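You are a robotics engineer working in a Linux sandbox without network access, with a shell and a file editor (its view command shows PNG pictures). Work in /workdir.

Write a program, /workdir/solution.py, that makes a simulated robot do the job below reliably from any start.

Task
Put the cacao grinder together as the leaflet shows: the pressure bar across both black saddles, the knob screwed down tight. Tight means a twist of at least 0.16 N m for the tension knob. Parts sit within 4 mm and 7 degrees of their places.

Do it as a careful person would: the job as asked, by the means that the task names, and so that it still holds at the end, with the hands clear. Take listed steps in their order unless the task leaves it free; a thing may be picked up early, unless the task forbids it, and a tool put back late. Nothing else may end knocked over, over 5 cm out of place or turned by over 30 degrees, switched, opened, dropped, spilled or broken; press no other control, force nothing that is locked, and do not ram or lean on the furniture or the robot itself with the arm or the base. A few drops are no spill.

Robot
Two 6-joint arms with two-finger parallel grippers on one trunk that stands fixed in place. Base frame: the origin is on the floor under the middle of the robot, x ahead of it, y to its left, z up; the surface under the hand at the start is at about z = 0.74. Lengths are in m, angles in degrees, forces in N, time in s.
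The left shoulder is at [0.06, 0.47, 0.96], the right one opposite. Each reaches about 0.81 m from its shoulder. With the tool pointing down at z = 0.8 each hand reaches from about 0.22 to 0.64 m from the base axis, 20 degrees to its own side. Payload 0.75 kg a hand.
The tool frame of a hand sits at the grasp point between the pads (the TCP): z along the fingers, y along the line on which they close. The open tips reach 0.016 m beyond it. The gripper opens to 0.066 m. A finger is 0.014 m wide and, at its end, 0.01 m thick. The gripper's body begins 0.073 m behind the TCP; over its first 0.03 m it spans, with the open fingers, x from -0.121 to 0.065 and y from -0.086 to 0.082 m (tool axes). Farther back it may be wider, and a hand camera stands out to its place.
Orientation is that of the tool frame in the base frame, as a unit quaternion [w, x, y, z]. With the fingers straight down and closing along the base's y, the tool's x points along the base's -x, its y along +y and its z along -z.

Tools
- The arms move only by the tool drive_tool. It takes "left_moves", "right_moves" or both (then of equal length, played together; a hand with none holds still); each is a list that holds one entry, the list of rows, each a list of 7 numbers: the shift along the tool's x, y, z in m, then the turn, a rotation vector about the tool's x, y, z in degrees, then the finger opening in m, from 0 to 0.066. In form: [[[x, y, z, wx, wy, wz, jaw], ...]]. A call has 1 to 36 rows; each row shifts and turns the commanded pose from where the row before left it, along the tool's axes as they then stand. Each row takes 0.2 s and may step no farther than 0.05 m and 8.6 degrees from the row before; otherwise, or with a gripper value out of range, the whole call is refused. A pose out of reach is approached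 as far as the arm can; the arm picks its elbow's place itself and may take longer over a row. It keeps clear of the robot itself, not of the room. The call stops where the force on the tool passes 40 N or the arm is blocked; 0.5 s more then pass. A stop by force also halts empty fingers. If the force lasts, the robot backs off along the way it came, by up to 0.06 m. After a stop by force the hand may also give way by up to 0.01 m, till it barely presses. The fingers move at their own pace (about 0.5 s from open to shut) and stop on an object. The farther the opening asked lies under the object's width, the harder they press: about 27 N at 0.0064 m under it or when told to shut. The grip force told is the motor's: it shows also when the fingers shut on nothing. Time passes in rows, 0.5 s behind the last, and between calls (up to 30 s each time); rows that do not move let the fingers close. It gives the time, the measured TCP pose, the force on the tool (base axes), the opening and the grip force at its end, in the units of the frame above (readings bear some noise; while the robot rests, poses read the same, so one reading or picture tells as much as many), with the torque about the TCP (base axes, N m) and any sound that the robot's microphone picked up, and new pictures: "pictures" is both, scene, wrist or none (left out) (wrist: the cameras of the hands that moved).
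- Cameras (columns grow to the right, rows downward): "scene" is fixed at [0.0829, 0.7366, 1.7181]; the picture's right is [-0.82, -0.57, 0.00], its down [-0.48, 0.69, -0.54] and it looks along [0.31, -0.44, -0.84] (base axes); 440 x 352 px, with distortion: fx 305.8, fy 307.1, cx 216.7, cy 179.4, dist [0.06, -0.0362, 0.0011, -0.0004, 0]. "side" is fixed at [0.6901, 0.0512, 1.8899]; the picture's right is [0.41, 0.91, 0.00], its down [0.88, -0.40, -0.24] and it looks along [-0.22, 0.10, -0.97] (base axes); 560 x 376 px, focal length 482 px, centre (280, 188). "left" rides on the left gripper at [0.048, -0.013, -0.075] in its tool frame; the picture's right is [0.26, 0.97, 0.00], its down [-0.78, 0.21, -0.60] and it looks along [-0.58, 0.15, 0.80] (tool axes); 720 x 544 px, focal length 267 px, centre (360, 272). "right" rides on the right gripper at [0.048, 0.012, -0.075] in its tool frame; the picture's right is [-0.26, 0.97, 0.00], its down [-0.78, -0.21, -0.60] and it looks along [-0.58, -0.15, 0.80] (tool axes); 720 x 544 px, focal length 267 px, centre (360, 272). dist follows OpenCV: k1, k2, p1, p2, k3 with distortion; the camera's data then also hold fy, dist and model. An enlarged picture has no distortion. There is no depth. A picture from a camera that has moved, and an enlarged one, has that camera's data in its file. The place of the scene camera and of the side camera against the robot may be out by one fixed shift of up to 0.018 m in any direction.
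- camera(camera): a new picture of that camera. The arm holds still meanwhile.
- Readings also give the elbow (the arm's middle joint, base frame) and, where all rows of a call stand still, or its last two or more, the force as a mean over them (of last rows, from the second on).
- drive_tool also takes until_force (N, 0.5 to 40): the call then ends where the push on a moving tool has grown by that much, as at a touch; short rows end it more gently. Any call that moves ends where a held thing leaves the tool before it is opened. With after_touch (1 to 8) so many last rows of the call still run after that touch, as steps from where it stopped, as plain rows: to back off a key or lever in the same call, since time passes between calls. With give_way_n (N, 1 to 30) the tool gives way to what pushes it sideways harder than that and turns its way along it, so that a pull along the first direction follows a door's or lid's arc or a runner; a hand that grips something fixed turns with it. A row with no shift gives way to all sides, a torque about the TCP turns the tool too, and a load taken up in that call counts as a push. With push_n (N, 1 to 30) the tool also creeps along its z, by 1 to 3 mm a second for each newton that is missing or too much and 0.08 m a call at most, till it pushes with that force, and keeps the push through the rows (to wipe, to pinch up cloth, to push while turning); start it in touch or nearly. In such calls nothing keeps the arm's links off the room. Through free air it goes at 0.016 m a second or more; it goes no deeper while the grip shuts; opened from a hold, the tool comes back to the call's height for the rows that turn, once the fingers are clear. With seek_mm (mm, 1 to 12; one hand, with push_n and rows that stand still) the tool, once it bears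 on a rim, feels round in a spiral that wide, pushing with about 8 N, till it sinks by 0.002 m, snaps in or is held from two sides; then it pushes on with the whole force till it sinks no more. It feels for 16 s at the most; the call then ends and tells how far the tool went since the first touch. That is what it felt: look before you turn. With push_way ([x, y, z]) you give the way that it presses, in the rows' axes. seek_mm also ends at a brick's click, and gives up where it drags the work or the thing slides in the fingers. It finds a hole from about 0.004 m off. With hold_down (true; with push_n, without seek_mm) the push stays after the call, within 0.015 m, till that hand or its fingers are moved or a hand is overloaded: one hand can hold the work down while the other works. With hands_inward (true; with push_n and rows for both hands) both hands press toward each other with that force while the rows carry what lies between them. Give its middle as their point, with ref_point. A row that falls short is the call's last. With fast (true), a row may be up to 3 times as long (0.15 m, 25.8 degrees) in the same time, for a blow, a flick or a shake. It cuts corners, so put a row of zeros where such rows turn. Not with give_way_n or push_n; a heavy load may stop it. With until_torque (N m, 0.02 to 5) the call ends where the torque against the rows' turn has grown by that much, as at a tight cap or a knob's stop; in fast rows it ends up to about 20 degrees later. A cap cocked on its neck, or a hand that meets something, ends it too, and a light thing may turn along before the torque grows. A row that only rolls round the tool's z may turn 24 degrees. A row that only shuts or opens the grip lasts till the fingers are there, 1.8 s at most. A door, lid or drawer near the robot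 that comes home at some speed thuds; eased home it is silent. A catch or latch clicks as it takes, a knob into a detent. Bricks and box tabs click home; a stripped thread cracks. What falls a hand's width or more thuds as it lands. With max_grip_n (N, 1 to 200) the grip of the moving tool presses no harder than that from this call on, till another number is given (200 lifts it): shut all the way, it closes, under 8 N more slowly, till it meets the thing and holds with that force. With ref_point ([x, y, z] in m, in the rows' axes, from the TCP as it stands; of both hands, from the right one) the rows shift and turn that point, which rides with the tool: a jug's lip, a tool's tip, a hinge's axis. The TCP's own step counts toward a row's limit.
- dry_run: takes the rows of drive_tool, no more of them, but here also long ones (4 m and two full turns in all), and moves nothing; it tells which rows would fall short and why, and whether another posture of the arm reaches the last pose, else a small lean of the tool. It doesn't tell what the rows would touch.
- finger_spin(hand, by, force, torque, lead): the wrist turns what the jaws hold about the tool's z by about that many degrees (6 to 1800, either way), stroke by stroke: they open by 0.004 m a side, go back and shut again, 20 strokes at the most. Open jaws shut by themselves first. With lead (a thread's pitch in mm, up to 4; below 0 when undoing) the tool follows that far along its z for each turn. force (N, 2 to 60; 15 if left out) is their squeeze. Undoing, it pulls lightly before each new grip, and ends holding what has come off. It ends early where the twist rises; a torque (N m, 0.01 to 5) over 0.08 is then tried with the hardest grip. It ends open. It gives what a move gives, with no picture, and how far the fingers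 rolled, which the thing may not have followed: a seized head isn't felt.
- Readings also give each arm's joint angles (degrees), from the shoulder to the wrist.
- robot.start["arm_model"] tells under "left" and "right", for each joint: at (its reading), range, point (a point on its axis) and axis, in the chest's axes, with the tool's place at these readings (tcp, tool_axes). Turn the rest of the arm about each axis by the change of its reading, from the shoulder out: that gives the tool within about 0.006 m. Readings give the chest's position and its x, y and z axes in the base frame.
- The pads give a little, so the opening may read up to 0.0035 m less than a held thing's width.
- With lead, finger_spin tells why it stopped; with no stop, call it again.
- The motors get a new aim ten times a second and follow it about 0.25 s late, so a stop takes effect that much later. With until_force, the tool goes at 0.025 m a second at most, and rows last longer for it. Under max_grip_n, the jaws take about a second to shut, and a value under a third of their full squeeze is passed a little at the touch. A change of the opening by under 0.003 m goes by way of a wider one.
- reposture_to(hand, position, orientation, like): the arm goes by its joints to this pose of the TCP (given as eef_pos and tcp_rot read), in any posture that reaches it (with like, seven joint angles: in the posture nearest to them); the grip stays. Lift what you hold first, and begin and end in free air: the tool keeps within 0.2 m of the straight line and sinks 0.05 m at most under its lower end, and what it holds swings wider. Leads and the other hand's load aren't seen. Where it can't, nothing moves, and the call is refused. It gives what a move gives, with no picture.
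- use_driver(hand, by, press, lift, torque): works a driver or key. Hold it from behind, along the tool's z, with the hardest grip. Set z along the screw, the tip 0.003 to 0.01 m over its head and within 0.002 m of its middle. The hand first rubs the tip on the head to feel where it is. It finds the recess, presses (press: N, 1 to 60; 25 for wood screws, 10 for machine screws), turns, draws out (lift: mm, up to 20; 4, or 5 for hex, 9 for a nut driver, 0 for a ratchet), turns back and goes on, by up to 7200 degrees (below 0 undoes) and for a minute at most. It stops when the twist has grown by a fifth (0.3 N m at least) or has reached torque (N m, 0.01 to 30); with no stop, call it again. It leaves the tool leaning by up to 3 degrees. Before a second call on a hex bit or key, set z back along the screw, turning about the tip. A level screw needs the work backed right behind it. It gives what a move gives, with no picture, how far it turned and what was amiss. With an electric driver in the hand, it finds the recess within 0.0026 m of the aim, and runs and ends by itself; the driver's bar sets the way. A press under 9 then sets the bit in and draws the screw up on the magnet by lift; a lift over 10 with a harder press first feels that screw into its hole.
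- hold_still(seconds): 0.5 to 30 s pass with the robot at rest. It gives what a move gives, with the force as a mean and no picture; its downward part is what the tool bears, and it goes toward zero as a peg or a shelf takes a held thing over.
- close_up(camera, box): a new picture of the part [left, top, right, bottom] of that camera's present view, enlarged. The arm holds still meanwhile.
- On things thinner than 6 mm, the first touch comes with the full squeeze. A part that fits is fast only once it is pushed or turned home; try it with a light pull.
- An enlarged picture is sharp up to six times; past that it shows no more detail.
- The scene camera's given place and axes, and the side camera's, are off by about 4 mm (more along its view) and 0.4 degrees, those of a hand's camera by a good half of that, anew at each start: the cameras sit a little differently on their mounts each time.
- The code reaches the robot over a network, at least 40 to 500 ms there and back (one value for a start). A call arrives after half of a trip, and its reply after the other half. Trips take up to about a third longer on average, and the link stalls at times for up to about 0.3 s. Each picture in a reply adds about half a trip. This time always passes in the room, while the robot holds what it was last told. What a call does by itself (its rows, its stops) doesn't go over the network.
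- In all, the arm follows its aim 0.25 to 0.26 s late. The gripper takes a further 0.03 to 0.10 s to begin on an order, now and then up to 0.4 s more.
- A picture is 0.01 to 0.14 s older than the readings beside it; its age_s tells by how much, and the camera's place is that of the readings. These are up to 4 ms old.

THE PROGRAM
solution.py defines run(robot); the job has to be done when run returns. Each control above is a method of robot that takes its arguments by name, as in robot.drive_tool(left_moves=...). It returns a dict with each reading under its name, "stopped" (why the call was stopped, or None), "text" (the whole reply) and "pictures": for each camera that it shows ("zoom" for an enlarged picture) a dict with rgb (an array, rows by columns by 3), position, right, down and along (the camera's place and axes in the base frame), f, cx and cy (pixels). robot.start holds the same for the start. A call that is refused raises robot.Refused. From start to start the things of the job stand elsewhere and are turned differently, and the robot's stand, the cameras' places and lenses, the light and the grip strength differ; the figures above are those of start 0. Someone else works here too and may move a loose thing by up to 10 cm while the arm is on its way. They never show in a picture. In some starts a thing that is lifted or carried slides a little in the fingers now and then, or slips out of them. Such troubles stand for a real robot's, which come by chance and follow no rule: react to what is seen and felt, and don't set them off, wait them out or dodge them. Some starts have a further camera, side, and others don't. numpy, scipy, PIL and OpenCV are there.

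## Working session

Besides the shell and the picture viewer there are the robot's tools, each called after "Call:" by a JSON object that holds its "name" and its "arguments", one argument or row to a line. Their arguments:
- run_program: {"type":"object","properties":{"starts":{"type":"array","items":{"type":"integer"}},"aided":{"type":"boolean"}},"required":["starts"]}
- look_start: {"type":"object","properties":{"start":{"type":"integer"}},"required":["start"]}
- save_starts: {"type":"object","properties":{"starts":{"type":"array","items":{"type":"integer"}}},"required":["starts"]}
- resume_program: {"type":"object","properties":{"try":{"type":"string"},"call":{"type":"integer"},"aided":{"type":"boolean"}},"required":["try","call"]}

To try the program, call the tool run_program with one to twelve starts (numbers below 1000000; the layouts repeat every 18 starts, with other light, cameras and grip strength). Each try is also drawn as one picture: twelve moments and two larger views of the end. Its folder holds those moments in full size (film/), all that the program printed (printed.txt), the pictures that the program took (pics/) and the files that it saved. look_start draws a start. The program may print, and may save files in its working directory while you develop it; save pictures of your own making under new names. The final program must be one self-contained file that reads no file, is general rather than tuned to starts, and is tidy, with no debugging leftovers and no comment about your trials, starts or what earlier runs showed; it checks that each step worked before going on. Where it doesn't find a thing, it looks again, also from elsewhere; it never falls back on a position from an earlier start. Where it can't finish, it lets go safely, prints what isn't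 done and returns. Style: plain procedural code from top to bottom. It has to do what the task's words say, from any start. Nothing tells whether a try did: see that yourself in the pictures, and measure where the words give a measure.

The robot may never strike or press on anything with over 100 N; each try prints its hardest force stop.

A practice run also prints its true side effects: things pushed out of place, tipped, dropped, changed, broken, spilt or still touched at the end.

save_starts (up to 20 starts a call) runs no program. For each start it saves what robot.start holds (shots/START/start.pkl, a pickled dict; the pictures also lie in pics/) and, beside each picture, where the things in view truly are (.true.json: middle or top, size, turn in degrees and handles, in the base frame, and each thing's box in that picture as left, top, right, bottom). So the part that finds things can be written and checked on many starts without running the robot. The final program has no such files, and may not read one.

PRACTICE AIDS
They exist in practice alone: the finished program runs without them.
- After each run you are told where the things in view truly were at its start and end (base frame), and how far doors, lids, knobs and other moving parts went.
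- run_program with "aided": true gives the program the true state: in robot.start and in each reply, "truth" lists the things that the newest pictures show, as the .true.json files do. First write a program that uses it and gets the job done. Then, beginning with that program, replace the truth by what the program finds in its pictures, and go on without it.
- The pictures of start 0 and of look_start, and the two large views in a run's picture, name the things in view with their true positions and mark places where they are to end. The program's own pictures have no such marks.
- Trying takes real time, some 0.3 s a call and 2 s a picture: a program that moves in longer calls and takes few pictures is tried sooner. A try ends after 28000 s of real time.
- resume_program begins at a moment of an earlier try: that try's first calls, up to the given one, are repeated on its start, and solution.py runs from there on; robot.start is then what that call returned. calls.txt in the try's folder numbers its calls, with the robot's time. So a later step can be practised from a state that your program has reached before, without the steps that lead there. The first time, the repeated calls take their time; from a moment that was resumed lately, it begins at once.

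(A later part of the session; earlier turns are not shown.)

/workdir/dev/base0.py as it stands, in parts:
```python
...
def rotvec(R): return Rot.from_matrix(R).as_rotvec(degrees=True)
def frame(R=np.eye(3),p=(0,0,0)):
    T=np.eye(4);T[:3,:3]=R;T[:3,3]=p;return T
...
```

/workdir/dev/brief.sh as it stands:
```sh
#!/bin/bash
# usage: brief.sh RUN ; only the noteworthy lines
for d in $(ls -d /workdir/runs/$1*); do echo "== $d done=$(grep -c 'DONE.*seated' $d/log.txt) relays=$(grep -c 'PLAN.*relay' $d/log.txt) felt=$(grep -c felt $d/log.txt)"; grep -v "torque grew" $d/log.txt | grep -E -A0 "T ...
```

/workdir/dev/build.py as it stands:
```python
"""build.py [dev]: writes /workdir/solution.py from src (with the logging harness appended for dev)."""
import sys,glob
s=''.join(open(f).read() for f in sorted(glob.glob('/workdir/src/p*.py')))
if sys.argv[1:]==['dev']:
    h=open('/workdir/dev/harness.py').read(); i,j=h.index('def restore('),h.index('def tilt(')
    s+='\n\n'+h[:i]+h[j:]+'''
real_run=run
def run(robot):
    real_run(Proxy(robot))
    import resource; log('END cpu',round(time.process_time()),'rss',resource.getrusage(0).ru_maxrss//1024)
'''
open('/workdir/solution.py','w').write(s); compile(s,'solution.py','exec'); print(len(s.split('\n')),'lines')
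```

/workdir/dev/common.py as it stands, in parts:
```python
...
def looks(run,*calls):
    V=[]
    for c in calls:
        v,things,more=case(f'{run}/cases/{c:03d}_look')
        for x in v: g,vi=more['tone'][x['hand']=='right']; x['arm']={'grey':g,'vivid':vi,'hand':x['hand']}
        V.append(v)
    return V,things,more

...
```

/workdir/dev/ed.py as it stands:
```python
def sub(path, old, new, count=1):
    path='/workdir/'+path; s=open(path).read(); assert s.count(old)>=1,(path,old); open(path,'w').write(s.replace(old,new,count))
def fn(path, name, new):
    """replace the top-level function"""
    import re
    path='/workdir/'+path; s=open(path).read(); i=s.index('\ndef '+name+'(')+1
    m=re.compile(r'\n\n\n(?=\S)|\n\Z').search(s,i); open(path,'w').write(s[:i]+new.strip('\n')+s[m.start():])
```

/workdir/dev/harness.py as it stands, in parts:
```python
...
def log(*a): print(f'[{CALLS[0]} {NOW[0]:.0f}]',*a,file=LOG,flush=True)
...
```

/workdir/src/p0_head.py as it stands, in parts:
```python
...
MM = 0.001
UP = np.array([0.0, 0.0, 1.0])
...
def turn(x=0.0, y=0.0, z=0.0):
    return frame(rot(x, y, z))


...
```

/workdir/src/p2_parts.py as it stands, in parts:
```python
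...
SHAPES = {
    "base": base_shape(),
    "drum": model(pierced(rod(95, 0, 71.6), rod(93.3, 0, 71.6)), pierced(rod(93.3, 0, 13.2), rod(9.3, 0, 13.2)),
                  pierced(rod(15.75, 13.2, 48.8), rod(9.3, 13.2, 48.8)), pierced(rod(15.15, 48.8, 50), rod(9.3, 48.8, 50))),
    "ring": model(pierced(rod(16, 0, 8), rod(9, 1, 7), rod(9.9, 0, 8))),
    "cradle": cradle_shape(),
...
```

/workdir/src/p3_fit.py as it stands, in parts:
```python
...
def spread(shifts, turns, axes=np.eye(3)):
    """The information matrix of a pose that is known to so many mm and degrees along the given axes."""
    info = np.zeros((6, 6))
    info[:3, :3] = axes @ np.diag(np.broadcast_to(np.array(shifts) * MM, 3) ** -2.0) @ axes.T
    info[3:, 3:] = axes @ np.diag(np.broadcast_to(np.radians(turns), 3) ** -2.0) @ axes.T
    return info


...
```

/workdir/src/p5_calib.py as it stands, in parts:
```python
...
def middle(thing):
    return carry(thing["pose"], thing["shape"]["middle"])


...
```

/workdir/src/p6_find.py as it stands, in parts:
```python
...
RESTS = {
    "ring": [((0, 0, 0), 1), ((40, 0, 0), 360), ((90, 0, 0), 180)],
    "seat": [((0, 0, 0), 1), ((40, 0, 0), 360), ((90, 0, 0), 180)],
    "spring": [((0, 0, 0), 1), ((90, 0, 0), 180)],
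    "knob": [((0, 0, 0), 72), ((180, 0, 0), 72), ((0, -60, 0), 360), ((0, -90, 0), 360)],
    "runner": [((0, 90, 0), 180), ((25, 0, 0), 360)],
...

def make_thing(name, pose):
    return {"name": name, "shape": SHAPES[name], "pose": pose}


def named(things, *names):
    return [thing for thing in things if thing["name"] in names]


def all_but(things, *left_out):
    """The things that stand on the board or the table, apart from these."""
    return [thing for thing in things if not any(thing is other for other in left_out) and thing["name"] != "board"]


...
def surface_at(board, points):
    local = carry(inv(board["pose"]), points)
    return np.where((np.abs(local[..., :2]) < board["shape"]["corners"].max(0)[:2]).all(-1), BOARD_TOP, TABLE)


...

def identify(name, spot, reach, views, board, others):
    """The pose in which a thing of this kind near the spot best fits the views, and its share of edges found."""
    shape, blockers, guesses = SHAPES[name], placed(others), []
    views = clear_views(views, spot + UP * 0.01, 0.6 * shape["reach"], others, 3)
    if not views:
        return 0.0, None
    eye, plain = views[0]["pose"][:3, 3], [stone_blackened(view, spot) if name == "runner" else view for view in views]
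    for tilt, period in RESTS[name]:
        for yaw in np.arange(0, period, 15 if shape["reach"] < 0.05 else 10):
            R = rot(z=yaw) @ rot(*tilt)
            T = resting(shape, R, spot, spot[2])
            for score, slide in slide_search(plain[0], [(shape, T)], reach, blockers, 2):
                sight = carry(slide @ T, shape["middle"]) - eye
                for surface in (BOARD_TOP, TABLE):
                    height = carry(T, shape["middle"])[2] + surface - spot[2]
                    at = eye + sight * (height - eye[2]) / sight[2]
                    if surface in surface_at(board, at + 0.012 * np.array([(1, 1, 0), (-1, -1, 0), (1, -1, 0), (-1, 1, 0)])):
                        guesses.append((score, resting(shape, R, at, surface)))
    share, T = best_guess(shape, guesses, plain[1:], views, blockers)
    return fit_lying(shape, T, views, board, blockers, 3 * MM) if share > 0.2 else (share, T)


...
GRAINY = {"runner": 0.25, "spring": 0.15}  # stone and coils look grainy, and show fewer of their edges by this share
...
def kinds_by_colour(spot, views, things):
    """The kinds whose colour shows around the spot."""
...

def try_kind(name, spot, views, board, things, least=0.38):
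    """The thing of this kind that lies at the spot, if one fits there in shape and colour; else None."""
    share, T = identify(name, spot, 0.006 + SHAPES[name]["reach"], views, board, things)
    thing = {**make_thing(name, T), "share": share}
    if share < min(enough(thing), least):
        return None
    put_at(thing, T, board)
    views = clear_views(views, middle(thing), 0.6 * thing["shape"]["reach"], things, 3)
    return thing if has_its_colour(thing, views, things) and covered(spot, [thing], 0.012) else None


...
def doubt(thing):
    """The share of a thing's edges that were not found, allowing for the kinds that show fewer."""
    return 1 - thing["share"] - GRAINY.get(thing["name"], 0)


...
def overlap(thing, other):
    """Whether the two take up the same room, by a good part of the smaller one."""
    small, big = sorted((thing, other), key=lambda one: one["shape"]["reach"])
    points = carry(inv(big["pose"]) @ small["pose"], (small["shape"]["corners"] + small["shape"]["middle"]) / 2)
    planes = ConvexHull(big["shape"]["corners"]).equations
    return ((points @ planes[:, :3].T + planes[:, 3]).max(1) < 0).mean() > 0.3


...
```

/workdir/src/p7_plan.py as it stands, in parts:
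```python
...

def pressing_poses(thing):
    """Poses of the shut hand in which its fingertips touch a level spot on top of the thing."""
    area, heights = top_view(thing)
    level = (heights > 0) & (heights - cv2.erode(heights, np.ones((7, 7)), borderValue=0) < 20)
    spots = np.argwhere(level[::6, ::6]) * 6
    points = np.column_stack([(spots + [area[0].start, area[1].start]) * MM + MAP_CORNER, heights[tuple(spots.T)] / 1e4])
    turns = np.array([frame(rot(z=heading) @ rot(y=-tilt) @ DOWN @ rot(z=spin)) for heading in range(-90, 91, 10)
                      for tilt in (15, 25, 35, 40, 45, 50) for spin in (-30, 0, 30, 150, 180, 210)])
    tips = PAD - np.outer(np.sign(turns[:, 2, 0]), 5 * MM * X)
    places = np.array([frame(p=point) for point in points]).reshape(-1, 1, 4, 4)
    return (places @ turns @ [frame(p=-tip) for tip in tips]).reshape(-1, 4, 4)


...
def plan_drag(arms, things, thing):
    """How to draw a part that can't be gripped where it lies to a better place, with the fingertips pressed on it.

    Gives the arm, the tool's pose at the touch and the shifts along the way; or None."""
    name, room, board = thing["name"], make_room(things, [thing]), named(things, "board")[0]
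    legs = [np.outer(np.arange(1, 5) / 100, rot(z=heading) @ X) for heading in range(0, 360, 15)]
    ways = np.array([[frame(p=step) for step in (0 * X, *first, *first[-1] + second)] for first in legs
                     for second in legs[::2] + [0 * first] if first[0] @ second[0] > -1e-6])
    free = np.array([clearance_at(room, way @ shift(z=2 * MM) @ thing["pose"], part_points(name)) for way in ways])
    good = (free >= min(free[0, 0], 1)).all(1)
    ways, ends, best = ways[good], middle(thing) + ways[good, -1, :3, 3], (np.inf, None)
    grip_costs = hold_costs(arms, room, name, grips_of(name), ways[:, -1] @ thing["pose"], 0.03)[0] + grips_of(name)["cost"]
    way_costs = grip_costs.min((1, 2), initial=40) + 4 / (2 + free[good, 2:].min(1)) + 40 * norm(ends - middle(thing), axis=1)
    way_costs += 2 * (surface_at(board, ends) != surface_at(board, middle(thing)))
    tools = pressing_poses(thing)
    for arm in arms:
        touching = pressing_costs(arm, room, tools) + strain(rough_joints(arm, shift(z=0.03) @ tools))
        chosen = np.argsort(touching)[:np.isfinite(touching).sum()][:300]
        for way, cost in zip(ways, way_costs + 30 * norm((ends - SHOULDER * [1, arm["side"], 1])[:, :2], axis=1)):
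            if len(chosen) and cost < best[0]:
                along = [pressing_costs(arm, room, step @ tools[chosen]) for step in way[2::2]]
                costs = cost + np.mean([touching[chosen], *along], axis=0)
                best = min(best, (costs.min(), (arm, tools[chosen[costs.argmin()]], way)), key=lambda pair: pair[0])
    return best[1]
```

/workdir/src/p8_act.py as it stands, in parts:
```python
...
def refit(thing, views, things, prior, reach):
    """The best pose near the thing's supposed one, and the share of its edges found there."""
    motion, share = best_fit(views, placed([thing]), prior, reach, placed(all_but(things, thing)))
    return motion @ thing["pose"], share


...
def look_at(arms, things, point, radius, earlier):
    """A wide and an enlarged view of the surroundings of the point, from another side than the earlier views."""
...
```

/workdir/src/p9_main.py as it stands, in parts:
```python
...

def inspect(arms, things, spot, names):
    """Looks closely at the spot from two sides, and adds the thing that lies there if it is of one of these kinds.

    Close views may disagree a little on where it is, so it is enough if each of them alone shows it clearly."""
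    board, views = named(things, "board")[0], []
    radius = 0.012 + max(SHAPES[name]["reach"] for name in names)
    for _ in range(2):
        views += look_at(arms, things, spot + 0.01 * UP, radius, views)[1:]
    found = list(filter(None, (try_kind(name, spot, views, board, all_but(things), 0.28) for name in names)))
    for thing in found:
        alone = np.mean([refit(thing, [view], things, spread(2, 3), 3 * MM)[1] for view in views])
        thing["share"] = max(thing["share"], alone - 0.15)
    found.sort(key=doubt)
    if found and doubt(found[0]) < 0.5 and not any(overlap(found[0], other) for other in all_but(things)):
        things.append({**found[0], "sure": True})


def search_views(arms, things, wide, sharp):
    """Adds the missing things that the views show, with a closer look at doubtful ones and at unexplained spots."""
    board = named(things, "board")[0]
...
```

```bash
cd /workdir; python - <<'EOF'
import sys; sys.path.insert(0,'dev')
from ed import sub,fn
sub('src/p7_plan.py','''def pressing_poses(thing):
    """Poses of the shut hand in which its fingertips touch a level spot on top of the thing."""''','''def pressing_poses(thing, board):
    """Poses of the shut hand in which its fingertips touch a level spot on top of the thing that doesn't overhang."""''')
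sub('src/p7_plan.py','''heights[tuple(spots.T)] / 1e4])
''','''heights[tuple(spots.T)] / 1e4])
    points = points[(surface_at(board, points[:, None] + 4 * MM * np.array([X, -X, Y, -Y])) >= surface_at(board, middle(thing))).all(1)]
''')
sub('src/p7_plan.py','''    points = points[(surface_at(board, points[:, None] + 4 * MM * np.array([X, -X, Y, -Y])) >= surface_at(board, middle(thing))).all(1)]
''','''    beneath = surface_at(board, points[:, None] + 4 * MM * np.array([X, -X, Y, -Y])).min(1)
    points = points[beneath >= surface_at(board, middle(thing))]
''')
sub('src/p7_plan.py','''    places = np.array([frame(p=point) for point in points]).reshape(-1, 1, 4, 4)''','''    places = np.array([frame(p=point) for point in points]).reshape(-1, 1, 4, 4)''')
sub('src/p7_plan.py','tools = pressing_poses(thing)','tools = pressing_poses(thing, board)')
sub('src/p6_find.py','''

def make_thing(name, pose):''','''

def any_tilts(name):
    """Tilts spread over all directions, like those of RESTS, for a part that may lean on something."""
    period = {"ring": 1, "seat": 1, "knob": 72}.get(name, 180)
    return [(rotvec(turn(y=tilt) @ turn(z=roll)), 360) for tilt in (22, 45, 68, 90, 112, 135, 158)
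            for roll in np.arange(0, period, 26 / np.sin(np.radians(tilt)))]


def make_thing(name, pose):''')
sub('src/p6_find.py','def identify(name, spot, reach, views, board, others):','def identify(name, spot, reach, views, board, others, leaning=False):')
sub('src/p6_find.py','for tilt, period in RESTS[name]:','for tilt, period in any_tilts(name) if leaning else RESTS[name]:')
sub('src/p6_find.py','def try_kind(name, spot, views, board, things, least=0.38):','def try_kind(name, spot, views, board, things, least=0.38, leaning=False):')
sub('src/p6_find.py','SHAPES[name]["reach"], views, board, things)\n','SHAPES[name]["reach"], views, board, things, leaning)\n')
fn('src/p9_main.py','inspect','''
def inspect(arms, things, spot, names):
    """Looks closely at the spot from two sides, and adds the thing that lies or leans there if it is of these kinds.

    Close views may disagree a little on where it is, so it is enough if each of them alone shows it clearly."""
    board, views = named(things, "board")[0], []
    radius = 0.012 + max(SHAPES[name]["reach"] for name in names)
    for _ in range(2):
        views += look_at(arms, things, spot + 0.01 * UP, radius, views)[1:]
    for leaning, kinds in ((False, names), (True, [name for name in names if name not in GRAINY])):
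        found = list(filter(None, (try_kind(name, spot, views, board, all_but(things), 0.28, leaning) for name in kinds)))
        for thing in found:
            alone = np.mean([refit(thing, [view], things, spread(2, 3), 3 * MM)[1] for view in views])
            thing["share"] = max(thing["share"], alone - 0.15)
        found.sort(key=doubt)
        if found and doubt(found[0]) < 0.5 and not any(overlap(found[0], other) for other in all_but(things)):
            things.append({**found[0], "sure": True})
            return
''')
EOF
cd dev; grep -n "def looks" -A14 common.py; cat > t22.py <<'EOF'
from common import *
import common,re
def go(run,calls,name):
    V,things,more=looks(run,*calls); it=iter(V)
    common.look_at=lambda *a:next(it); t0=time.process_time()
    n=len(things); inspect([],things,more['point']-0.01*UP,name); print(run,calls,name,[(t['name'],middle(t),t['pose'][2,:3],round(t['share'],2)) for t in things[n:]],round(time.process_time()-t0),flush=True)
for f in sorted(glob.glob('/workdir/runs/04[3-8]*/log.txt')+glob.glob('/workdir/runs/050*/log.txt')):
    run=f.split('/')[-2]; fs=sorted(int(os.path.basename(x).split('_')[0]) for x in glob.glob(f'/workdir/runs/{run}/cases/*_look.pkl')); k=0
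    for l in open(f):
        m=re.match(r"\[(\d+) \d+\] INSPECT \[.*?\] (\[.*?\]) -> \[\]",l)
        if m and k<6:
            k+=1; calls=[x for x in fs if x<=int(m[1])][-2:]
            try: go(run,calls,eval(m[2]))
            except Exception as e: print(run,calls,'ERR',repr(e))
EOF
time python t22.py
```

```text
92:def looks(run,*calls):
93-    V=[]
94-    for c in calls:
95-        v,things,more=case(f'{run}/cases/{c:03d}_look')
96-        for x in v: g,vi=more['tone'][x['hand']=='right']; x['arm']={'grey':g,'vivid':vi,'hand':x['hand']}
97-        V.append(v)
98-    return V,things,more
99-
100-def surveyed(run,k=0):
101-    V,E=pickle.load(open(sorted(glob.glob(f'/workdir/runs/{run}*/cases/*_survey.pkl'))[k],'rb'))
102-    arms={h:{'hand':h,'side':1 if h=='left' else -1,'errors':USUAL_ERRORS.copy(),'eye':E[h],'load':0.0} for h in E}
103-    views=[place_view({**v,'rgb':cv2.imdecode(v['jpg'],1),'blurred':{},'arm':arms[v['hand']]}) for v in V]; n=len(V)//3
104-    wide,sharp=views[:n],views[n:]; arms=list(arms.values())
105-    cp=sorted(glob.glob(f'/workdir/runs/{run}*/cp/*.pkl'),key=lambda f:int(os.path.basename(f)[:-4]))
106-    A,things,_,_=pickle.load(open(cp[0],'rb'))
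045_start57 [161, 167] ['seat'] [('seat', array([0.615, 0.174, 0.753]), array([-0.019,  0.738,  0.675]), np.float64(0.74))] 1
045_start57 [173, 179] ['seat'] [('seat', array([0.616, 0.174, 0.762]), array([-0.044,  0.767,  0.641]), np.float64(0.68))] 1
045_start68 [843, 849] ['bar'] [] 8
045_start68 [855, 861] ['bar'] [] 10
045_start68 [867, 873] ['bar'] [] 7
045_start68 [879, 885] ['bar'] [] 7
045_start68 [885, 1028] ['bar'] [] 6
045_start68 [1034, 1040] ['bar'] [] 7
047_start83 [448, 454] ['runner'] [] 0
050_start104 [586, 592] ['scraper'] [('scraper', array([ 0.644, -0.169,  0.76 ]), array([-0.902,  0.423,  0.087]), np.float64(0.68))] 4
050_start104 [598, 604] ['scraper'] [('scraper', array([ 0.644, -0.169,  0.76 ]), array([-0.903,  0.42 ,  0.089]), np.float64(0.6))] 4
050_start104 [653, 659] ['scraper'] [] 4
050_start104 [665, 671] ERR ValueError('operands could not be broadcast together with shapes (115,115) (0,115) (115,115) ')
050_start104 [677, 683] ['scraper'] [] 4
real	1m7.267s
user	1m6.409s
sys	0m0.748s
```

```bash
cd /workdir; grep -n "def slide_search" -A42 src/p3_fit.py
```

```text
187:def slide_search(view, scene, reach, blockers=(), count=1):
188-    """Slides the scene's edges over the picture by up to reach (m). Gives the best (score, motion) pairs."""
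189-    points, tangents, _, _ = seen_edges(view, scene, list(blockers) + view.get("blockers", []), 250)
190-    if len(points) < 8:
191-        return []
192-    pixels, normals = image_normals(view, points, tangents)
193-    centre = points.mean(0)
194-    depth = carry(inv(view["pose"]), centre)[2]
195-    scale = int(np.clip(np.ptp(pixels, axis=0).max() / 70, 1, 6))
196-    span = int(min(reach / depth * view["f"] / scale + 1, 60))
197-    maps = edge_maps(view, scale)[:, 60 - span:, 60 - span:]
198-    spots = np.round((pixels + 0.5) / scale - 0.5).astype(int)
199-    ways = np.round(np.arctan2(normals[:, 1], normals[:, 0]) / (np.pi / 8)).astype(int) % 8
200-    score = np.zeros((2 * span + 1, 2 * span + 1), np.float32)
201-    for way, (x, y) in zip(ways.tolist(), spots.tolist()):
202-        score += maps[way, y:y + 2 * span + 1, x:x + 2 * span + 1]
203-    score /= len(spots)
204-    ys, xs = np.nonzero(score >= cv2.dilate(score, np.ones((5, 5))))
205-    results = []
206-    for i in np.argsort(-score[ys, xs])[:count]:
207-        slide = np.array([xs[i] - span, ys[i] - span, 0]) * scale * depth / view["f"]
208-        results.append((score[ys[i], xs[i]], frame(p=view["pose"][:3, :3] @ slide)))
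209-    return results
210-
211-
212-def best_fit(views, scene, prior, reach, blockers):
213-    """The better of two fits, from where the scene is and from where it slides best: the motion and the share."""
214-    starts = [np.eye(4)] + [slide for _, slide in slide_search(views[0], scene, 2 * reach, blockers)]
215-    return max((fit(views, scene, prior, reach, blockers, start)[:2] for start in starts), key=lambda found: found[1])
```

```bash
cd /workdir; grep -n "def in_picture" -A5 src/p3_fit.py;  grep -n "def edge_maps" -A20 src/p3_fit.py; grep -n "def seen_edges" -A36 src/p3_fit.py; grep -n "def image_normals" -A8 src/p3_fit.py
```

```text
23:def in_picture(view, pixels, margin=3):
24-    height, width = view["rgb"].shape[:2]
25-    return ((pixels >= margin) & (pixels < [width - margin, height - margin])).all(-1)
26-
27-
28-def blurred(view, sigma):
174:def edge_maps(view, scale):
175-    """For eight directions, how clearly the shrunken picture has an edge across that direction."""
176-    if ("maps", scale) not in view["blurred"]:
177-        small = cv2.resize(blurred(view, 0.8), None, fx=1 / scale, fy=1 / scale, interpolation=cv2.INTER_AREA)
178-        gx, gy = cv2.Sobel(small, -1, 1, 0) / 4, cv2.Sobel(small, -1, 0, 1) / 4
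179-        xx, xy, yy = (cv2.GaussianBlur(product.mean(2), (0, 0), 0.8) for product in (gx * gx, gx * gy, gy * gy))
180-        total, angles = xx + yy, np.arange(8) * np.pi / 4
181-        maps = [((xx - yy) * np.cos(a) + 2 * xy * np.sin(a)) / (total + 0.08 ** 2) for a in angles]
182-        maps = np.maximum(np.array(maps, np.float32), 0) ** 2
183-        view["blurred"]["maps", scale] = np.pad(maps, ((0, 0), (60, 62), (60, 62)), constant_values=0.1)
184-    return view["blurred"]["maps", scale]
185-
186-
187-def slide_search(view, scene, reach, blockers=(), count=1):
188-    """Slides the scene's edges over the picture by up to reach (m). Gives the best (score, motion) pairs."""
189-    points, tangents, _, _ = seen_edges(view, scene, list(blockers) + view.get("blockers", []), 250)
190-    if len(points) < 8:
191-        return []
192-    pixels, normals = image_normals(view, points, tangents)
193-    centre = points.mean(0)
194-    depth = carry(inv(view["pose"]), centre)[2]
51:def seen_edges(view, scene, blockers, most):
52-    """The scene's edge samples that the view shows: points, tangents, outward ways, and which are outlines."""
53-    eye, rows = view["pose"][:3, 3], []
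54-    for shape, T in scene:
55-        edges = shape["edges"]
56-        sight = unit(carry(inv(T), eye) - edges[:, :3])
57-        front1, front2 = (sight * edges[:, 6:9]).sum(1) > 0, (sight * edges[:, 9:12]).sum(1) > 0
58-        keep = (front1 != front2) | (front1 & front2 & (edges[:, 13] == 0))
59-        keep &= in_picture(view, project(view, carry(T, edges[:, :3])), 5)
60-        edges, sight, outline = edges[keep], sight[keep], (front1 != front2)[keep]
61-        n1, n2, bevel = edges[:, 6:9], edges[:, 9:12], edges[:, 12:13]
62-        across = np.cross(edges[:, 3:6], sight)
63-        weight = norm(across, axis=1) * edges[:, 14]
64-        across = unit(across) * np.sign((across * (n1 + n2)).sum(1))[:, None]
65-        outward = np.where(outline[:, None], across, unit(n1 + n2))
66-        points = edges[:, :3] + bevel * (outward - (n1 + n2) / (1 + (n1 * n2).sum(1))[:, None])
67-        rows.append(np.column_stack([carry(T, points), edges[:, 3:6] @ T[:3, :3].T, outward @ T[:3, :3].T, outline,
68-                                     weight / norm(carry(T, points) - eye, axis=1),
69-                                     carry(T, edges[:, :3] + 0.3 * MM * unit(n1 + n2))]))
70-    rows = np.vstack(rows)
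71-    for limit, things in ((3 * most, list(scene) + list(blockers)), (most, ())):
72-        if len(rows) > limit:
73-            total = np.cumsum(rows[:, 10])
74-            rows = rows[np.unique(np.searchsorted(total, (np.arange(limit) + 0.5) / limit * total[-1]))]
75-            rows[:, 10] = 1
76-        for shape, T in in_the_way(things, eye, rows[:, 11:]):
77-            rows = rows[first_hit(shape, T, eye, rows[:, 11:] - eye) > 1]
78-    return rows[:, :3], rows[:, 3:6], rows[:, 6:9], rows[:, 9] > 0
79-
80-
81-def image_normals(view, points, tangents):
82-    pixels = project(view, points)
83-    along = unit(project(view, points + 1e-4 * tangents) - pixels)
84-    return pixels, np.stack([-along[:, 1], along[:, 0]], 1)
85-
86-
87-def find_edges(view, pixels, normals, reach):
81:def image_normals(view, points, tangents):
82-    pixels = project(view, points)
83-    along = unit(project(view, points + 1e-4 * tangents) - pixels)
84-    return pixels, np.stack([-along[:, 1], along[:, 0]], 1)
85-
86-
87-def find_edges(view, pixels, normals, reach):
88-    """The three clearest edges within reach pixels of each point along its normal: offsets and strengths.
89-
```

```bash
cd /workdir; python - <<'EOF'
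import sys; sys.path.insert(0,'dev')
from ed import sub,fn
sub('src/p3_fit.py','''    spots = np.round((pixels + 0.5) / scale - 0.5).astype(int)
''','''    spots = np.round((pixels + 0.5) / scale - 0.5).astype(int).clip(0, np.array(maps.shape[:0:-1]) - 2 * span - 1)
''')
EOF
cd dev; cat > t23.py <<'EOF'
from common import *
import common,re,random,traceback
random.seed(1)
F=sorted(glob.glob('/workdir/runs/04[3-8]*/cases/*_look.pkl')); random.shuffle(F); t00=time.time()
for f in F:
    if time.time()-t00>420: break
    run=f.split('/')[-3]; fs=sorted(int(os.path.basename(x).split('_')[0]) for x in glob.glob(f'/workdir/runs/{run}/cases/*_look.pkl')); c=int(os.path.basename(f).split('_')[0])
    i=fs.index(c)
    if i==0 or c-fs[i-1]>12: continue
    V,things,more=looks(run,fs[i-1],c); it=iter(V)
    if more['point'][2]>0.8 or more['radius']>0.11: continue
    common.look_at=lambda *a:next(it); t0=time.process_time(); n=len(things)
    spot=more['point']-0.01*UP; names=[k for k in kinds_by_colour(spot,[v[1] for v in V],all_but(things)) if k not in GRAINY]
    if not names: continue
    try: inspect([],things,spot,names)
    except Exception: traceback.print_exc()
    print(run,c,names,[(t['name'],middle(t),t['pose'][2,:3],round(t['share'],2)) for t in things[n:]],round(time.process_time()-t0),flush=True)
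EOF
time python t23.py; cd ..; python dev/lint.py
```

```text
047_start81 153 ['bar', 'ring', 'knob', 'saddle'] [] 15
045_start68 1162 ['bar', 'ring', 'knob', 'saddle'] [] 15
045_start68 1538 ['bar', 'ring', 'knob', 'saddle'] [] 14
045_start68 873 ['bar', 'ring', 'knob', 'saddle'] [] 15
045_start68 1805 ['bar', 'knob', 'saddle'] [] 13
045_start57 179 ['seat'] [('seat', array([0.616, 0.174, 0.762]), array([-0.044,  0.767,  0.641]), np.float64(0.68))] 1
045_start68 1423 ['bar', 'knob', 'saddle'] [] 13
045_start68 157 ['scraper'] [('scraper', array([ 0.646, -0.154,  0.759]), array([0.   , 0.997, 0.077]), np.float64(0.75))] 1
045_start57 944 ['seat'] [('seat', array([0.616, 0.174, 0.753]), array([-0.058,  0.766,  0.64 ]), np.float64(0.71))] 1
045_start68 1252 ['bar', 'ring'] [] 8
045_start68 1459 ['bar', 'ring', 'knob', 'saddle'] [] 14
045_start68 1560 ['bar', 'ring', 'knob', 'saddle'] [('bar', array([0.329, 0.176, 0.811]), array([ 0.923,  0.383, -0.038]), np.float64(0.5))] 15
047_start84 161 ['bar', 'ring', 'knob', 'saddle'] [] 15
045_start68 149 ['bar', 'ring', 'knob', 'saddle'] [] 15
048_start72 153 ['bar', 'ring', 'knob', 'saddle'] [] 15
045_start68 1417 ['bar', 'knob', 'saddle'] [] 13
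045_start68 1602 ['bar', 'knob', 'saddle'] [] 13
046_start74 151 ['bar', 'ring', 'knob', 'saddle'] [] 16
045_start68 843 ['bar', 'ring', 'knob', 'saddle'] [] 13
046_start75 153 ['seat'] [('seat', array([0.616, 0.173, 0.751]), array([-0.05 ,  0.762,  0.646]), np.float64(0.8))] 1
045_start68 1046 ['bar', 'knob', 'saddle'] [] 12
045_start68 1620 ['bar', 'ring', 'knob', 'saddle'] [] 16
045_start59 155 ['bar', 'ring', 'knob', 'saddle'] [('bar', array([ 0.424, -0.165,  0.759]), array([-0.,  0.,  1.]), np.float64(0.71))] 2
045_start68 1447 ['bar', 'knob', 'saddle'] [] 14
045_start68 163 ['scraper'] [('scraper', array([ 0.646, -0.154,  0.759]), array([-0.   ,  0.997,  0.077]), np.float64(0.73))] 1
046_start86 151 ['bar', 'ring', 'knob', 'saddle'] [] 15
045_start68 1857 ['bar', 'knob', 'saddle'] [] 12
045_start68 885 ['bar', 'ring', 'knob', 'saddle'] [] 15
045_start57 167 ['seat'] [('seat', array([0.615, 0.174, 0.753]), array([-0.019,  0.738,  0.675]), np.float64(0.74))] 1
045_start68 1206 ['bar', 'ring', 'knob', 'saddle'] [] 13
045_start57 161 ['seat'] [('seat', array([0.616, 0.174, 0.751]), array([0.02 , 0.764, 0.645]), np.float64(0.87))] 0
045_start68 1052 ['bar', 'knob', 'saddle'] [] 13
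045_start68 1192 ['bar', 'knob', 'saddle'] [] 15
048_start88 169 ['bar', 'ring', 'knob', 'saddle'] [] 16
045_start68 1532 ['bar', 'ring', 'knob', 'saddle'] [] 16
045_start68 1122 ['bar', 'knob', 'saddle'] [] 14
045_start68 879 ['bar', 'ring', 'knob', 'saddle'] [] 15
045_start68 1409 ['bar', 'ring', 'knob', 'saddle'] [] 14
unused top ['run'] dupes []
keys once ['down', 'along', 'position', 'cx', 'cy', 'stopped', 'ij', 'stable', 'zoom', 'not carried', 'jammed', 'not tight', 'not found', 'out of reach']
long []
real	7m13.871s
user	7m11.150s
sys	0m2.004s
```

```bash
cd /workdir; python - <<'EOF'
import sys; sys.path.insert(0,'dev')
from ed import sub,fn
sub('src/p9_main.py','''    for leaning, kinds in ((False, names), (True, [name for name in names if name not in GRAINY])):''','''    for leaning, kinds, most in ((False, names, 0.5), (True, [name for name in names if name not in GRAINY], 0.42)):''')
sub('src/p9_main.py','doubt(found[0]) < 0.5 and not','doubt(found[0]) < most and not')
EOF
python dev/build.py dev; rm -rf runs/04[0-2]_*/pics runs/04[3-8]_*/pics; df -h /workdir | tail -1
```

```text
2938 lines
/dev/vda        252G   12G   70G  15% /
```

Call:
{"name": "run_program", "arguments": {
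  "starts": [105,106,107,108,122],
  "aided": true
}}

```text
start 105: the program ran to its end; ended at 1590 s after 941 calls; force stops 0; side effects: none; picture: runs/051_start105/film.png
truly, at the start (base frame, m): grinder base middle [0.512, 0.21, 0.858], turned -90.0 degrees; grinder drum middle [0.541, 0.488, 0.79], turned 115.0 degrees; thrust ring middle [0.318, 0.177, 0.758], turned 160.0 degrees; runner cradle middle [0.57, -0.019, 0.783], turned -101.0 degrees; stone runner middle [0.343, 0.323, 0.78], turned 125.0 degrees; runner saddle middle [0.675, 0.154, 0.759], turned 96.0 degrees; drum scraper middle [0.617, -0.179, 0.759], turned -25.0 degrees; spring seat middle [0.3, 0.123, 0.758], turned -79.0 degrees; stone runner middle [0.326, 0.408, 0.78], turned 89.0 degrees; runner saddle middle [0.452, -0.164, 0.773], turned 127.0 degrees; drum scraper middle [0.41, -0.08, 0.759], turned -177.0 degrees; spring seat middle [0.38, 0.16, 0.758], turned 40.0 degrees; pressure bar middle [0.358, -0.06, 0.759], turned -90.0 degrees; pressure spring middle [0.646, 0.292, 0.764], turned 73.0 degrees; tension knob middle [0.339, 0.053, 0.766], turned -78.0 degrees; scraper holder middle [0.558, -0.15, 0.774], turned -90.0 degrees
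truly, at the end (base frame, m): grinder base middle [0.468, 0.26, 0.858], turned -96.0 degrees; grinder drum middle [0.469, 0.26, 0.864], turned 11.0 degrees; thrust ring middle [0.468, 0.26, 0.882], turned -122.0 degrees; runner cradle middle [0.469, 0.26, 0.874], turned -95.0 degrees; stone runner middle [0.463, 0.21, 0.866], turned -95.0 degrees; runner saddle middle [0.464, 0.208, 0.889], turned 85.0 degrees; drum scraper middle [0.407, 0.266, 0.881], turned -5.0 degrees; spring seat middle [0.469, 0.26, 0.922], turned -40.0 degrees; stone runner middle [0.473, 0.31, 0.866], turned -95.0 degrees; runner saddle middle [0.473, 0.31, 0.889], turned 85.0 degrees; drum scraper middle [0.53, 0.255, 0.881], turned -6.0 degrees; spring seat middle [0.469, 0.26, 0.95], turned -96.0 degrees; pressure bar middle [0.469, 0.26, 0.913], turned -97.0 degrees; pressure spring middle [0.468, 0.259, 0.936], turned -19.0 degrees; tension knob middle [0.469, 0.26, 0.967], turned -56.0 degrees; runner rest middle [0.358, 0.51, 0.759], turned -90.0 degrees
The grinder is put together and its knob is tight.

start 106: the program ran to its end; ended at 2056 s after 1269 calls; force stops 0; side effects: none; picture: runs/051_start106/film.png
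truly, at the start (base frame, m): grinder base middle [0.562, 0.26, 0.858], turned -90.0 degrees; grinder drum middle [0.594, 0.527, 0.79], turned -10.0 degrees; thrust ring middle [0.428, 0.432, 0.758], turned 1.0 degrees; runner cradle middle [0.598, 0.045, 0.783], turned -90.0 degrees; stone runner middle [0.42, 0.722, 0.765], turned -156.0 degrees; runner saddle middle [0.528, -0.107, 0.773], turned 1.0 degrees; drum scraper middle [0.412, -0.111, 0.759], turned -59.0 degrees; spring seat middle [0.382, 0.369, 0.758], turned -145.0 degrees; stone runner middle [0.36, 0.474, 0.78], turned 72.0 degrees; runner saddle middle [0.634, -0.178, 0.766], turned -85.0 degrees; drum scraper middle [0.714, 0.11, 0.779], turned 101.0 degrees; spring seat middle [0.432, 0.383, 0.758], turned -167.0 degrees; pressure bar middle [0.417, 0.003, 0.759], turned 167.0 degrees; pressure spring middle [0.364, 0.316, 0.764], turned -171.0 degrees; tension knob middle [0.354, 0.123, 0.766], turned 169.0 degrees; green cutting board middle [0.523, 0.26, 0.747], turned -90.0 degrees
truly, at the end (base frame, m): grinder base middle [0.521, 0.268, 0.858], turned -89.0 degrees; grinder drum middle [0.522, 0.268, 0.864], turned 25.0 degrees; thrust ring middle [0.522, 0.267, 0.882], turned 137.0 degrees; runner cradle middle [0.521, 0.268, 0.875], turned -89.0 degrees; stone runner middle [0.519, 0.318, 0.866], turned -89.0 degrees; runner saddle middle [0.523, 0.217, 0.889], turned 91.0 degrees; drum scraper middle [0.583, 0.269, 0.879], turned 1.0 degrees; spring seat middle [0.382, 0.369, 0.758], turned -145.0 degrees; stone runner middle [0.521, 0.217, 0.866], turned 91.0 degrees; runner saddle middle [0.521, 0.32, 0.889], turned 91.0 degrees; drum scraper middle [0.731, 0.108, 0.745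], turned 162.0 degrees; spring seat middle [0.432, 0.383, 0.758], turned -167.0 degrees; pressure bar middle [0.417, 0.003, 0.759], turned 167.0 degrees; pressure spring middle [0.364, 0.316, 0.764], turned -171.0 degrees; tension knob middle [0.354, 0.123, 0.766], turned 169.0 degrees; runner rest middle [0.408, 0.56, 0.759], turned -90.0 degrees
Not done: these parts are not fitted: scraper, bar, seat, spring, seat, knob

start 107: the program ran to its end; ended at 1938 s after 1091 calls; force stops 1, the hardest at 40 N; side effects: none; picture: runs/051_start107/film.png
truly, at the start (base frame, m): grinder base middle [0.511, 0.16, 0.858], turned -90.0 degrees; grinder drum middle [0.557, 0.395, 0.79], turned -162.0 degrees; thrust ring middle [0.366, 0.174, 0.758], turned -54.0 degrees; runner cradle middle [0.581, -0.069, 0.783], turned -5.0 degrees; stone runner middle [0.386, 0.561, 0.78], turned -87.0 degrees; runner saddle middle [0.414, 0.012, 0.773], turned 101.0 degrees; drum scraper middle [0.594, -0.263, 0.779], turned -177.0 degrees; spring seat middle [0.297, 0.015, 0.758], turned -180.0 degrees; stone runner middle [0.356, 0.42, 0.784], turned -90.0 degrees; runner saddle middle [0.468, -0.088, 0.773], turned -101.0 degrees; drum scraper middle [0.336, -0.208, 0.764], turned -34.0 degrees; spring seat middle [0.37, 0.06, 0.758], turned -111.0 degrees; pressure bar middle [0.357, -0.11, 0.759], turned -90.0 degrees; pressure spring middle [0.334, 0.361, 0.764], turned -127.0 degrees; tension knob middle [0.465, -0.238, 0.766], turned -118.0 degrees; scraper holder middle [0.557, -0.199, 0.774], turned -90.0 degrees
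truly, at the end (base frame, m): grinder base middle [0.51, 0.161, 0.858], turned -90.0 degrees; grinder drum middle [0.511, 0.16, 0.864], turned -160.0 degrees; thrust ring middle [0.511, 0.16, 0.882], turned -119.0 degrees; runner cradle middle [0.511, 0.16, 0.874], turned -89.0 degrees; stone runner middle [0.511, 0.211, 0.866], turned 91.0 degrees; runner saddle middle [0.51, 0.211, 0.889], turned 91.0 degrees; drum scraper middle [0.573, 0.161, 0.881], turned 1.0 degrees; spring seat middle [0.511, 0.16, 0.922], turned 30.0 degrees; stone runner middle [0.512, 0.11, 0.866], turned -89.0 degrees; runner saddle middle [0.512, 0.109, 0.889], turned 91.0 degrees; drum scraper middle [0.449, 0.159, 0.881], turned 1.0 degrees; spring seat middle [0.51, 0.16, 0.95], turned -143.0 degrees; pressure bar middle [0.511, 0.16, 0.913], turned -91.0 degrees; pressure spring middle [0.51, 0.159, 0.936], turned 128.0 degrees; tension knob middle [0.511, 0.161, 0.967], turned 20.0 degrees; runner rest middle [0.354, 0.461, 0.759], turned -90.0 degrees
The grinder is put together and its knob is tight.

start 108: the program ran to its end; ended at 1345 s after 831 calls; force stops 0; side effects: none; picture: runs/051_start108/film.png
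truly, at the start (base frame, m): grinder base middle [0.525, 0.322, 0.858], turned 86.0 degrees; grinder drum middle [0.568, 0.579, 0.79], turned -157.0 degrees; thrust ring middle [0.293, 0.5, 0.758], turned -142.0 degrees; runner cradle middle [0.544, 0.112, 0.783], turned -90.0 degrees; stone runner middle [0.398, 0.536, 0.78], turned 98.0 degrees; runner saddle middle [0.405, -0.085, 0.766], turned 89.0 degrees; drum scraper middle [0.639, -0.08, 0.758], turned -67.0 degrees; spring seat middle [0.296, 0.56, 0.758], turned 144.0 degrees; stone runner middle [0.385, 0.742, 0.78], turned -11.0 degrees; runner saddle middle [0.511, -0.14, 0.759], turned 49.0 degrees; drum scraper middle [0.472, -0.033, 0.759], turned -125.0 degrees; spring seat middle [0.362, -0.011, 0.758], turned 106.0 degrees; pressure bar middle [0.333, 0.17, 0.759], turned -117.0 degrees; pressure spring middle [0.303, 0.394, 0.764], turned -92.0 degrees; tension knob middle [0.294, 0.349, 0.766], turned -111.0 degrees; scraper holder middle [0.554, -0.033, 0.774], turned -90.0 degrees
truly, at the end (base frame, m): grinder base middle [0.525, 0.321, 0.858], turned 86.0 degrees; grinder drum middle [0.525, 0.321, 0.864], turned 117.0 degrees; thrust ring middle [0.524, 0.321, 0.882], turned 171.0 degrees; runner cradle middle [0.525, 0.321, 0.874], turned -93.0 degrees; stone runner middle [0.528, 0.371, 0.866], turned 86.0 degrees; runner saddle middle [0.528, 0.373, 0.889], turned 87.0 degrees; drum scraper middle [0.587, 0.317, 0.881], turned -4.0 degrees; spring seat middle [0.525, 0.321, 0.922], turned 172.0 degrees; stone runner middle [0.522, 0.27, 0.866], turned -94.0 degrees; runner saddle middle [0.522, 0.27, 0.889], turned 87.0 degrees; drum scraper middle [0.462, 0.325, 0.881],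 turned 177.0 degrees; spring seat middle [0.525, 0.321, 0.95], turned -173.0 degrees; pressure bar middle [0.525, 0.321, 0.913], turned 86.0 degrees; pressure spring middle [0.524, 0.322, 0.936], turned -63.0 degrees; tension knob middle [0.525, 0.321, 0.967], turned -157.0 degrees; runner rest middle [0.355, 0.627, 0.759], turned -90.0 degrees
The grinder is put together and its knob is tight.

start 122: the program ran to its end; ended at 1607 s after 987 calls; force stops 0; side effects: none; picture: runs/051_start122/film.png
truly, at the start (base frame, m): grinder base middle [0.561, 0.264, 0.858], turned -91.0 degrees; grinder drum middle [0.602, 0.58, 0.79], turned 101.0 degrees; thrust ring middle [0.721, 0.3, 0.744], turned 124.0 degrees; runner cradle middle [0.594, 0.048, 0.783], turned -91.0 degrees; stone runner middle [0.412, 0.606, 0.784], turned -91.0 degrees; runner saddle middle [0.522, -0.072, 0.773], turned 99.0 degrees; drum scraper middle [0.647, -0.146, 0.759], turned -81.0 degrees; spring seat middle [0.438, 0.413, 0.758], turned 95.0 degrees; stone runner middle [0.371, 0.465, 0.78], turned -163.0 degrees; runner saddle middle [0.569, -0.181, 0.766], turned 94.0 degrees; drum scraper middle [0.653, -0.059, 0.759], turned 53.0 degrees; spring seat middle [0.374, 0.202, 0.758], turned -122.0 degrees; pressure bar middle [0.394, -0.037, 0.759], turned -66.0 degrees; pressure spring middle [0.567, 0.396, 0.764], turned -69.0 degrees; tension knob middle [0.405, 0.131, 0.766], turned -91.0 degrees; green cutting board middle [0.522, 0.264, 0.747], turned -91.0 degrees
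truly, at the end (base frame, m): grinder base middle [0.494, 0.282, 0.858], turned -90.0 degrees; grinder drum middle [0.494, 0.281, 0.864], turned 149.0 degrees; thrust ring middle [0.494, 0.282, 0.882], turned 88.0 degrees; runner cradle middle [0.494, 0.282, 0.874], turned -92.0 degrees; stone runner middle [0.492, 0.232, 0.866], turned 88.0 degrees; runner saddle middle [0.496, 0.333, 0.889], turned 88.0 degrees; drum scraper middle [0.556, 0.28, 0.881], turned -2.0 degrees; spring seat middle [0.494, 0.282, 0.922], turned -132.0 degrees; stone runner middle [0.496, 0.332, 0.866], turned 88.0 degrees; runner saddle middle [0.492, 0.23, 0.889], turned -92.0 degrees; drum scraper middle [0.432, 0.285, 0.881], turned -2.0 degrees; spring seat middle [0.494, 0.283, 0.95], turned -63.0 degrees; pressure bar middle [0.494, 0.282, 0.913], turned 87.0 degrees; pressure spring middle [0.494, 0.282, 0.936], turned -85.0 degrees; tension knob middle [0.494, 0.282, 0.967], turned 22.0 degrees; runner rest middle [0.41, 0.566, 0.759], turned -91.0 degrees
The grinder is put together and its knob is tight.
```

```bash
cd /workdir; bash dev/brief.sh 051 130 | grep -v -E "DONE [a-z]+   \[|sank and bears"
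```

```text
== /workdir/runs/051_start105 done=14 relays=2 felt=0
[151 188] PULL [-32.5   56.29   0.  ] 45
[176 259] BIG AGAIN base True [-0.2  0.3 -0.6] [ 0.1 -0.1 -5.7]
[377 602] STOPPED drive_tool stopped in row 9 (left hand): the held thing left the tool; the commanded pose is now the measured on
[405 641] INSPECT [355. 334. 754.] ['runner'] -> [('runner', array([355., 333., 780.]), np.float64(0.51))]
[405 641] TROUBLE runner slipped  [357, 333, 780, 22, 131.0]
[630 1017] SQUARE -0.4 -> -0.3 6
[939 1583] SCREW None [  0.    0.2 201.2] [  0.4  -0.1 164.9]
[941 1590] END cpu 189 rss 502
== /workdir/runs/051_start106 done=8 relays=6 felt=0
[159 233] INSPECT [433. 432. 754.] ['ring'] -> [('ring', array([433., 432., 758.]), np.float64(0.73))]
[171 248] INSPECT [365. 474. 754.] ['runner'] -> [('runner', array([366., 474., 780.]), np.float64(0.38))]
[202 325] PULL [-45.   0.   0.] -52
[228 395] BIG AGAIN base True [-0.4 -0.8 -0.3] [-0.   0.   0.9]
[265 462] FOUND [] missing ['scraper']
[285 492] INSPECT [722.  94. 740.] ['scraper'] -> []
[285 492] TROUBLE scraper missed  [731, 108, 745, 85, 162.0]
[580 1013] FOUND ['sadd [ 677 -189] 0.81'] missing ['scraper']
[596 1044] INSPECT [722.  91. 740.] ['scraper'] -> []
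[596 1044] TROUBLE saddle missed  [672, -187, 748, 90, 172.0]
[642 1121] FOUND ['sadd [559  19] 0.77'] missing ['scraper']
[654 1140] INSPECT [413. 259. 754.] ['scraper'] -> []
[792 1363] SQUARE -2.0 -> 0.6 31
[935 1546] FOUND [] missing ['scraper']
[949 1583] INSPECT [719.  94. 740.] ['scraper'] -> []
[1094 1775] FOUND [] missing ['scraper']
[1108 1808] INSPECT [719.  97. 740.] ['scraper'] -> []
[1253 1998] FOUND [] missing ['scraper']
[1267 2041] INSPECT [719.  94. 740.] ['scraper'] -> []
[1267 2041] GAVE UP scraper
[1269 2056] END cpu 357 rss 509
== /workdir/runs/051_start107 done=14 relays=5 felt=0
[163 243] INSPECT [388. 563. 754.] ['runner'] -> [('runner', array([388., 563., 780.]), np.float64(0.39))]
[694 1192] SQUARE -1.0 -> -0.3 8
[959 1638] STOPPED drive_tool stopped in row 8 (left hand): the force on the tool passed its limit at 40 N (the readings are from 
[1089 1933] SCREW None [  1.   -0.7 201.8] [ 0.4  0.  92.1]
[1091 1938] END cpu 221 rss 576
== /workdir/runs/051_start108 done=14 relays=2 felt=2
[566 832] SQUARE 0.2 -> 0.2 6
[829 1338] SCREW None [  0.3  -0.  201.5] [ -0.4  -0.  170.4]
[831 1345] END cpu 159 rss 519
== /workdir/runs/051_start122 done=14 relays=4 felt=0
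[153 200] INSPECT [396. -43. 754.] ['bar'] -> [('bar', array([394., -42., 759.]), np.float64(0.57))]
[165 214] INSPECT [377. 463. 754.] ['runner'] -> [('runner', array([378., 462., 780.]), np.float64(0.49))]
[165 214] PULL [-62.79  16.82   0.  ] 52
[190 277] BIG AGAIN base True [-1.6  1.2 -0.5] [0.1 0.2 0.9]
[506 780] DRAG PLAN scraper [ 647. -154.  759.] ('right', -25, array([-3.,  9., 67.]), [[-28.0, -28.0], [-63.0, -8.0]])
[518 810] DRAGGED True [ 594. -161.  759.] [593, -153, 759, 85, -80.0]
[606 939] DRAG PLAN scraper [654. -67. 759.] ('right', -45, array([6., 5., 9.]), [[-28.0, 28.0], [-63.0, 48.0]])
[623 969] DRAGGED True [602. -23. 759.] [601, -15, 759, 85, 54.0]
[700 1090] SQUARE 2.0 -> 1.5 6
[985 1601] SCREW None [ -0.2   0.1 200.9] [ -0.6  -0.8 166. ]
[987 1607] END cpu 272 rss 618
```

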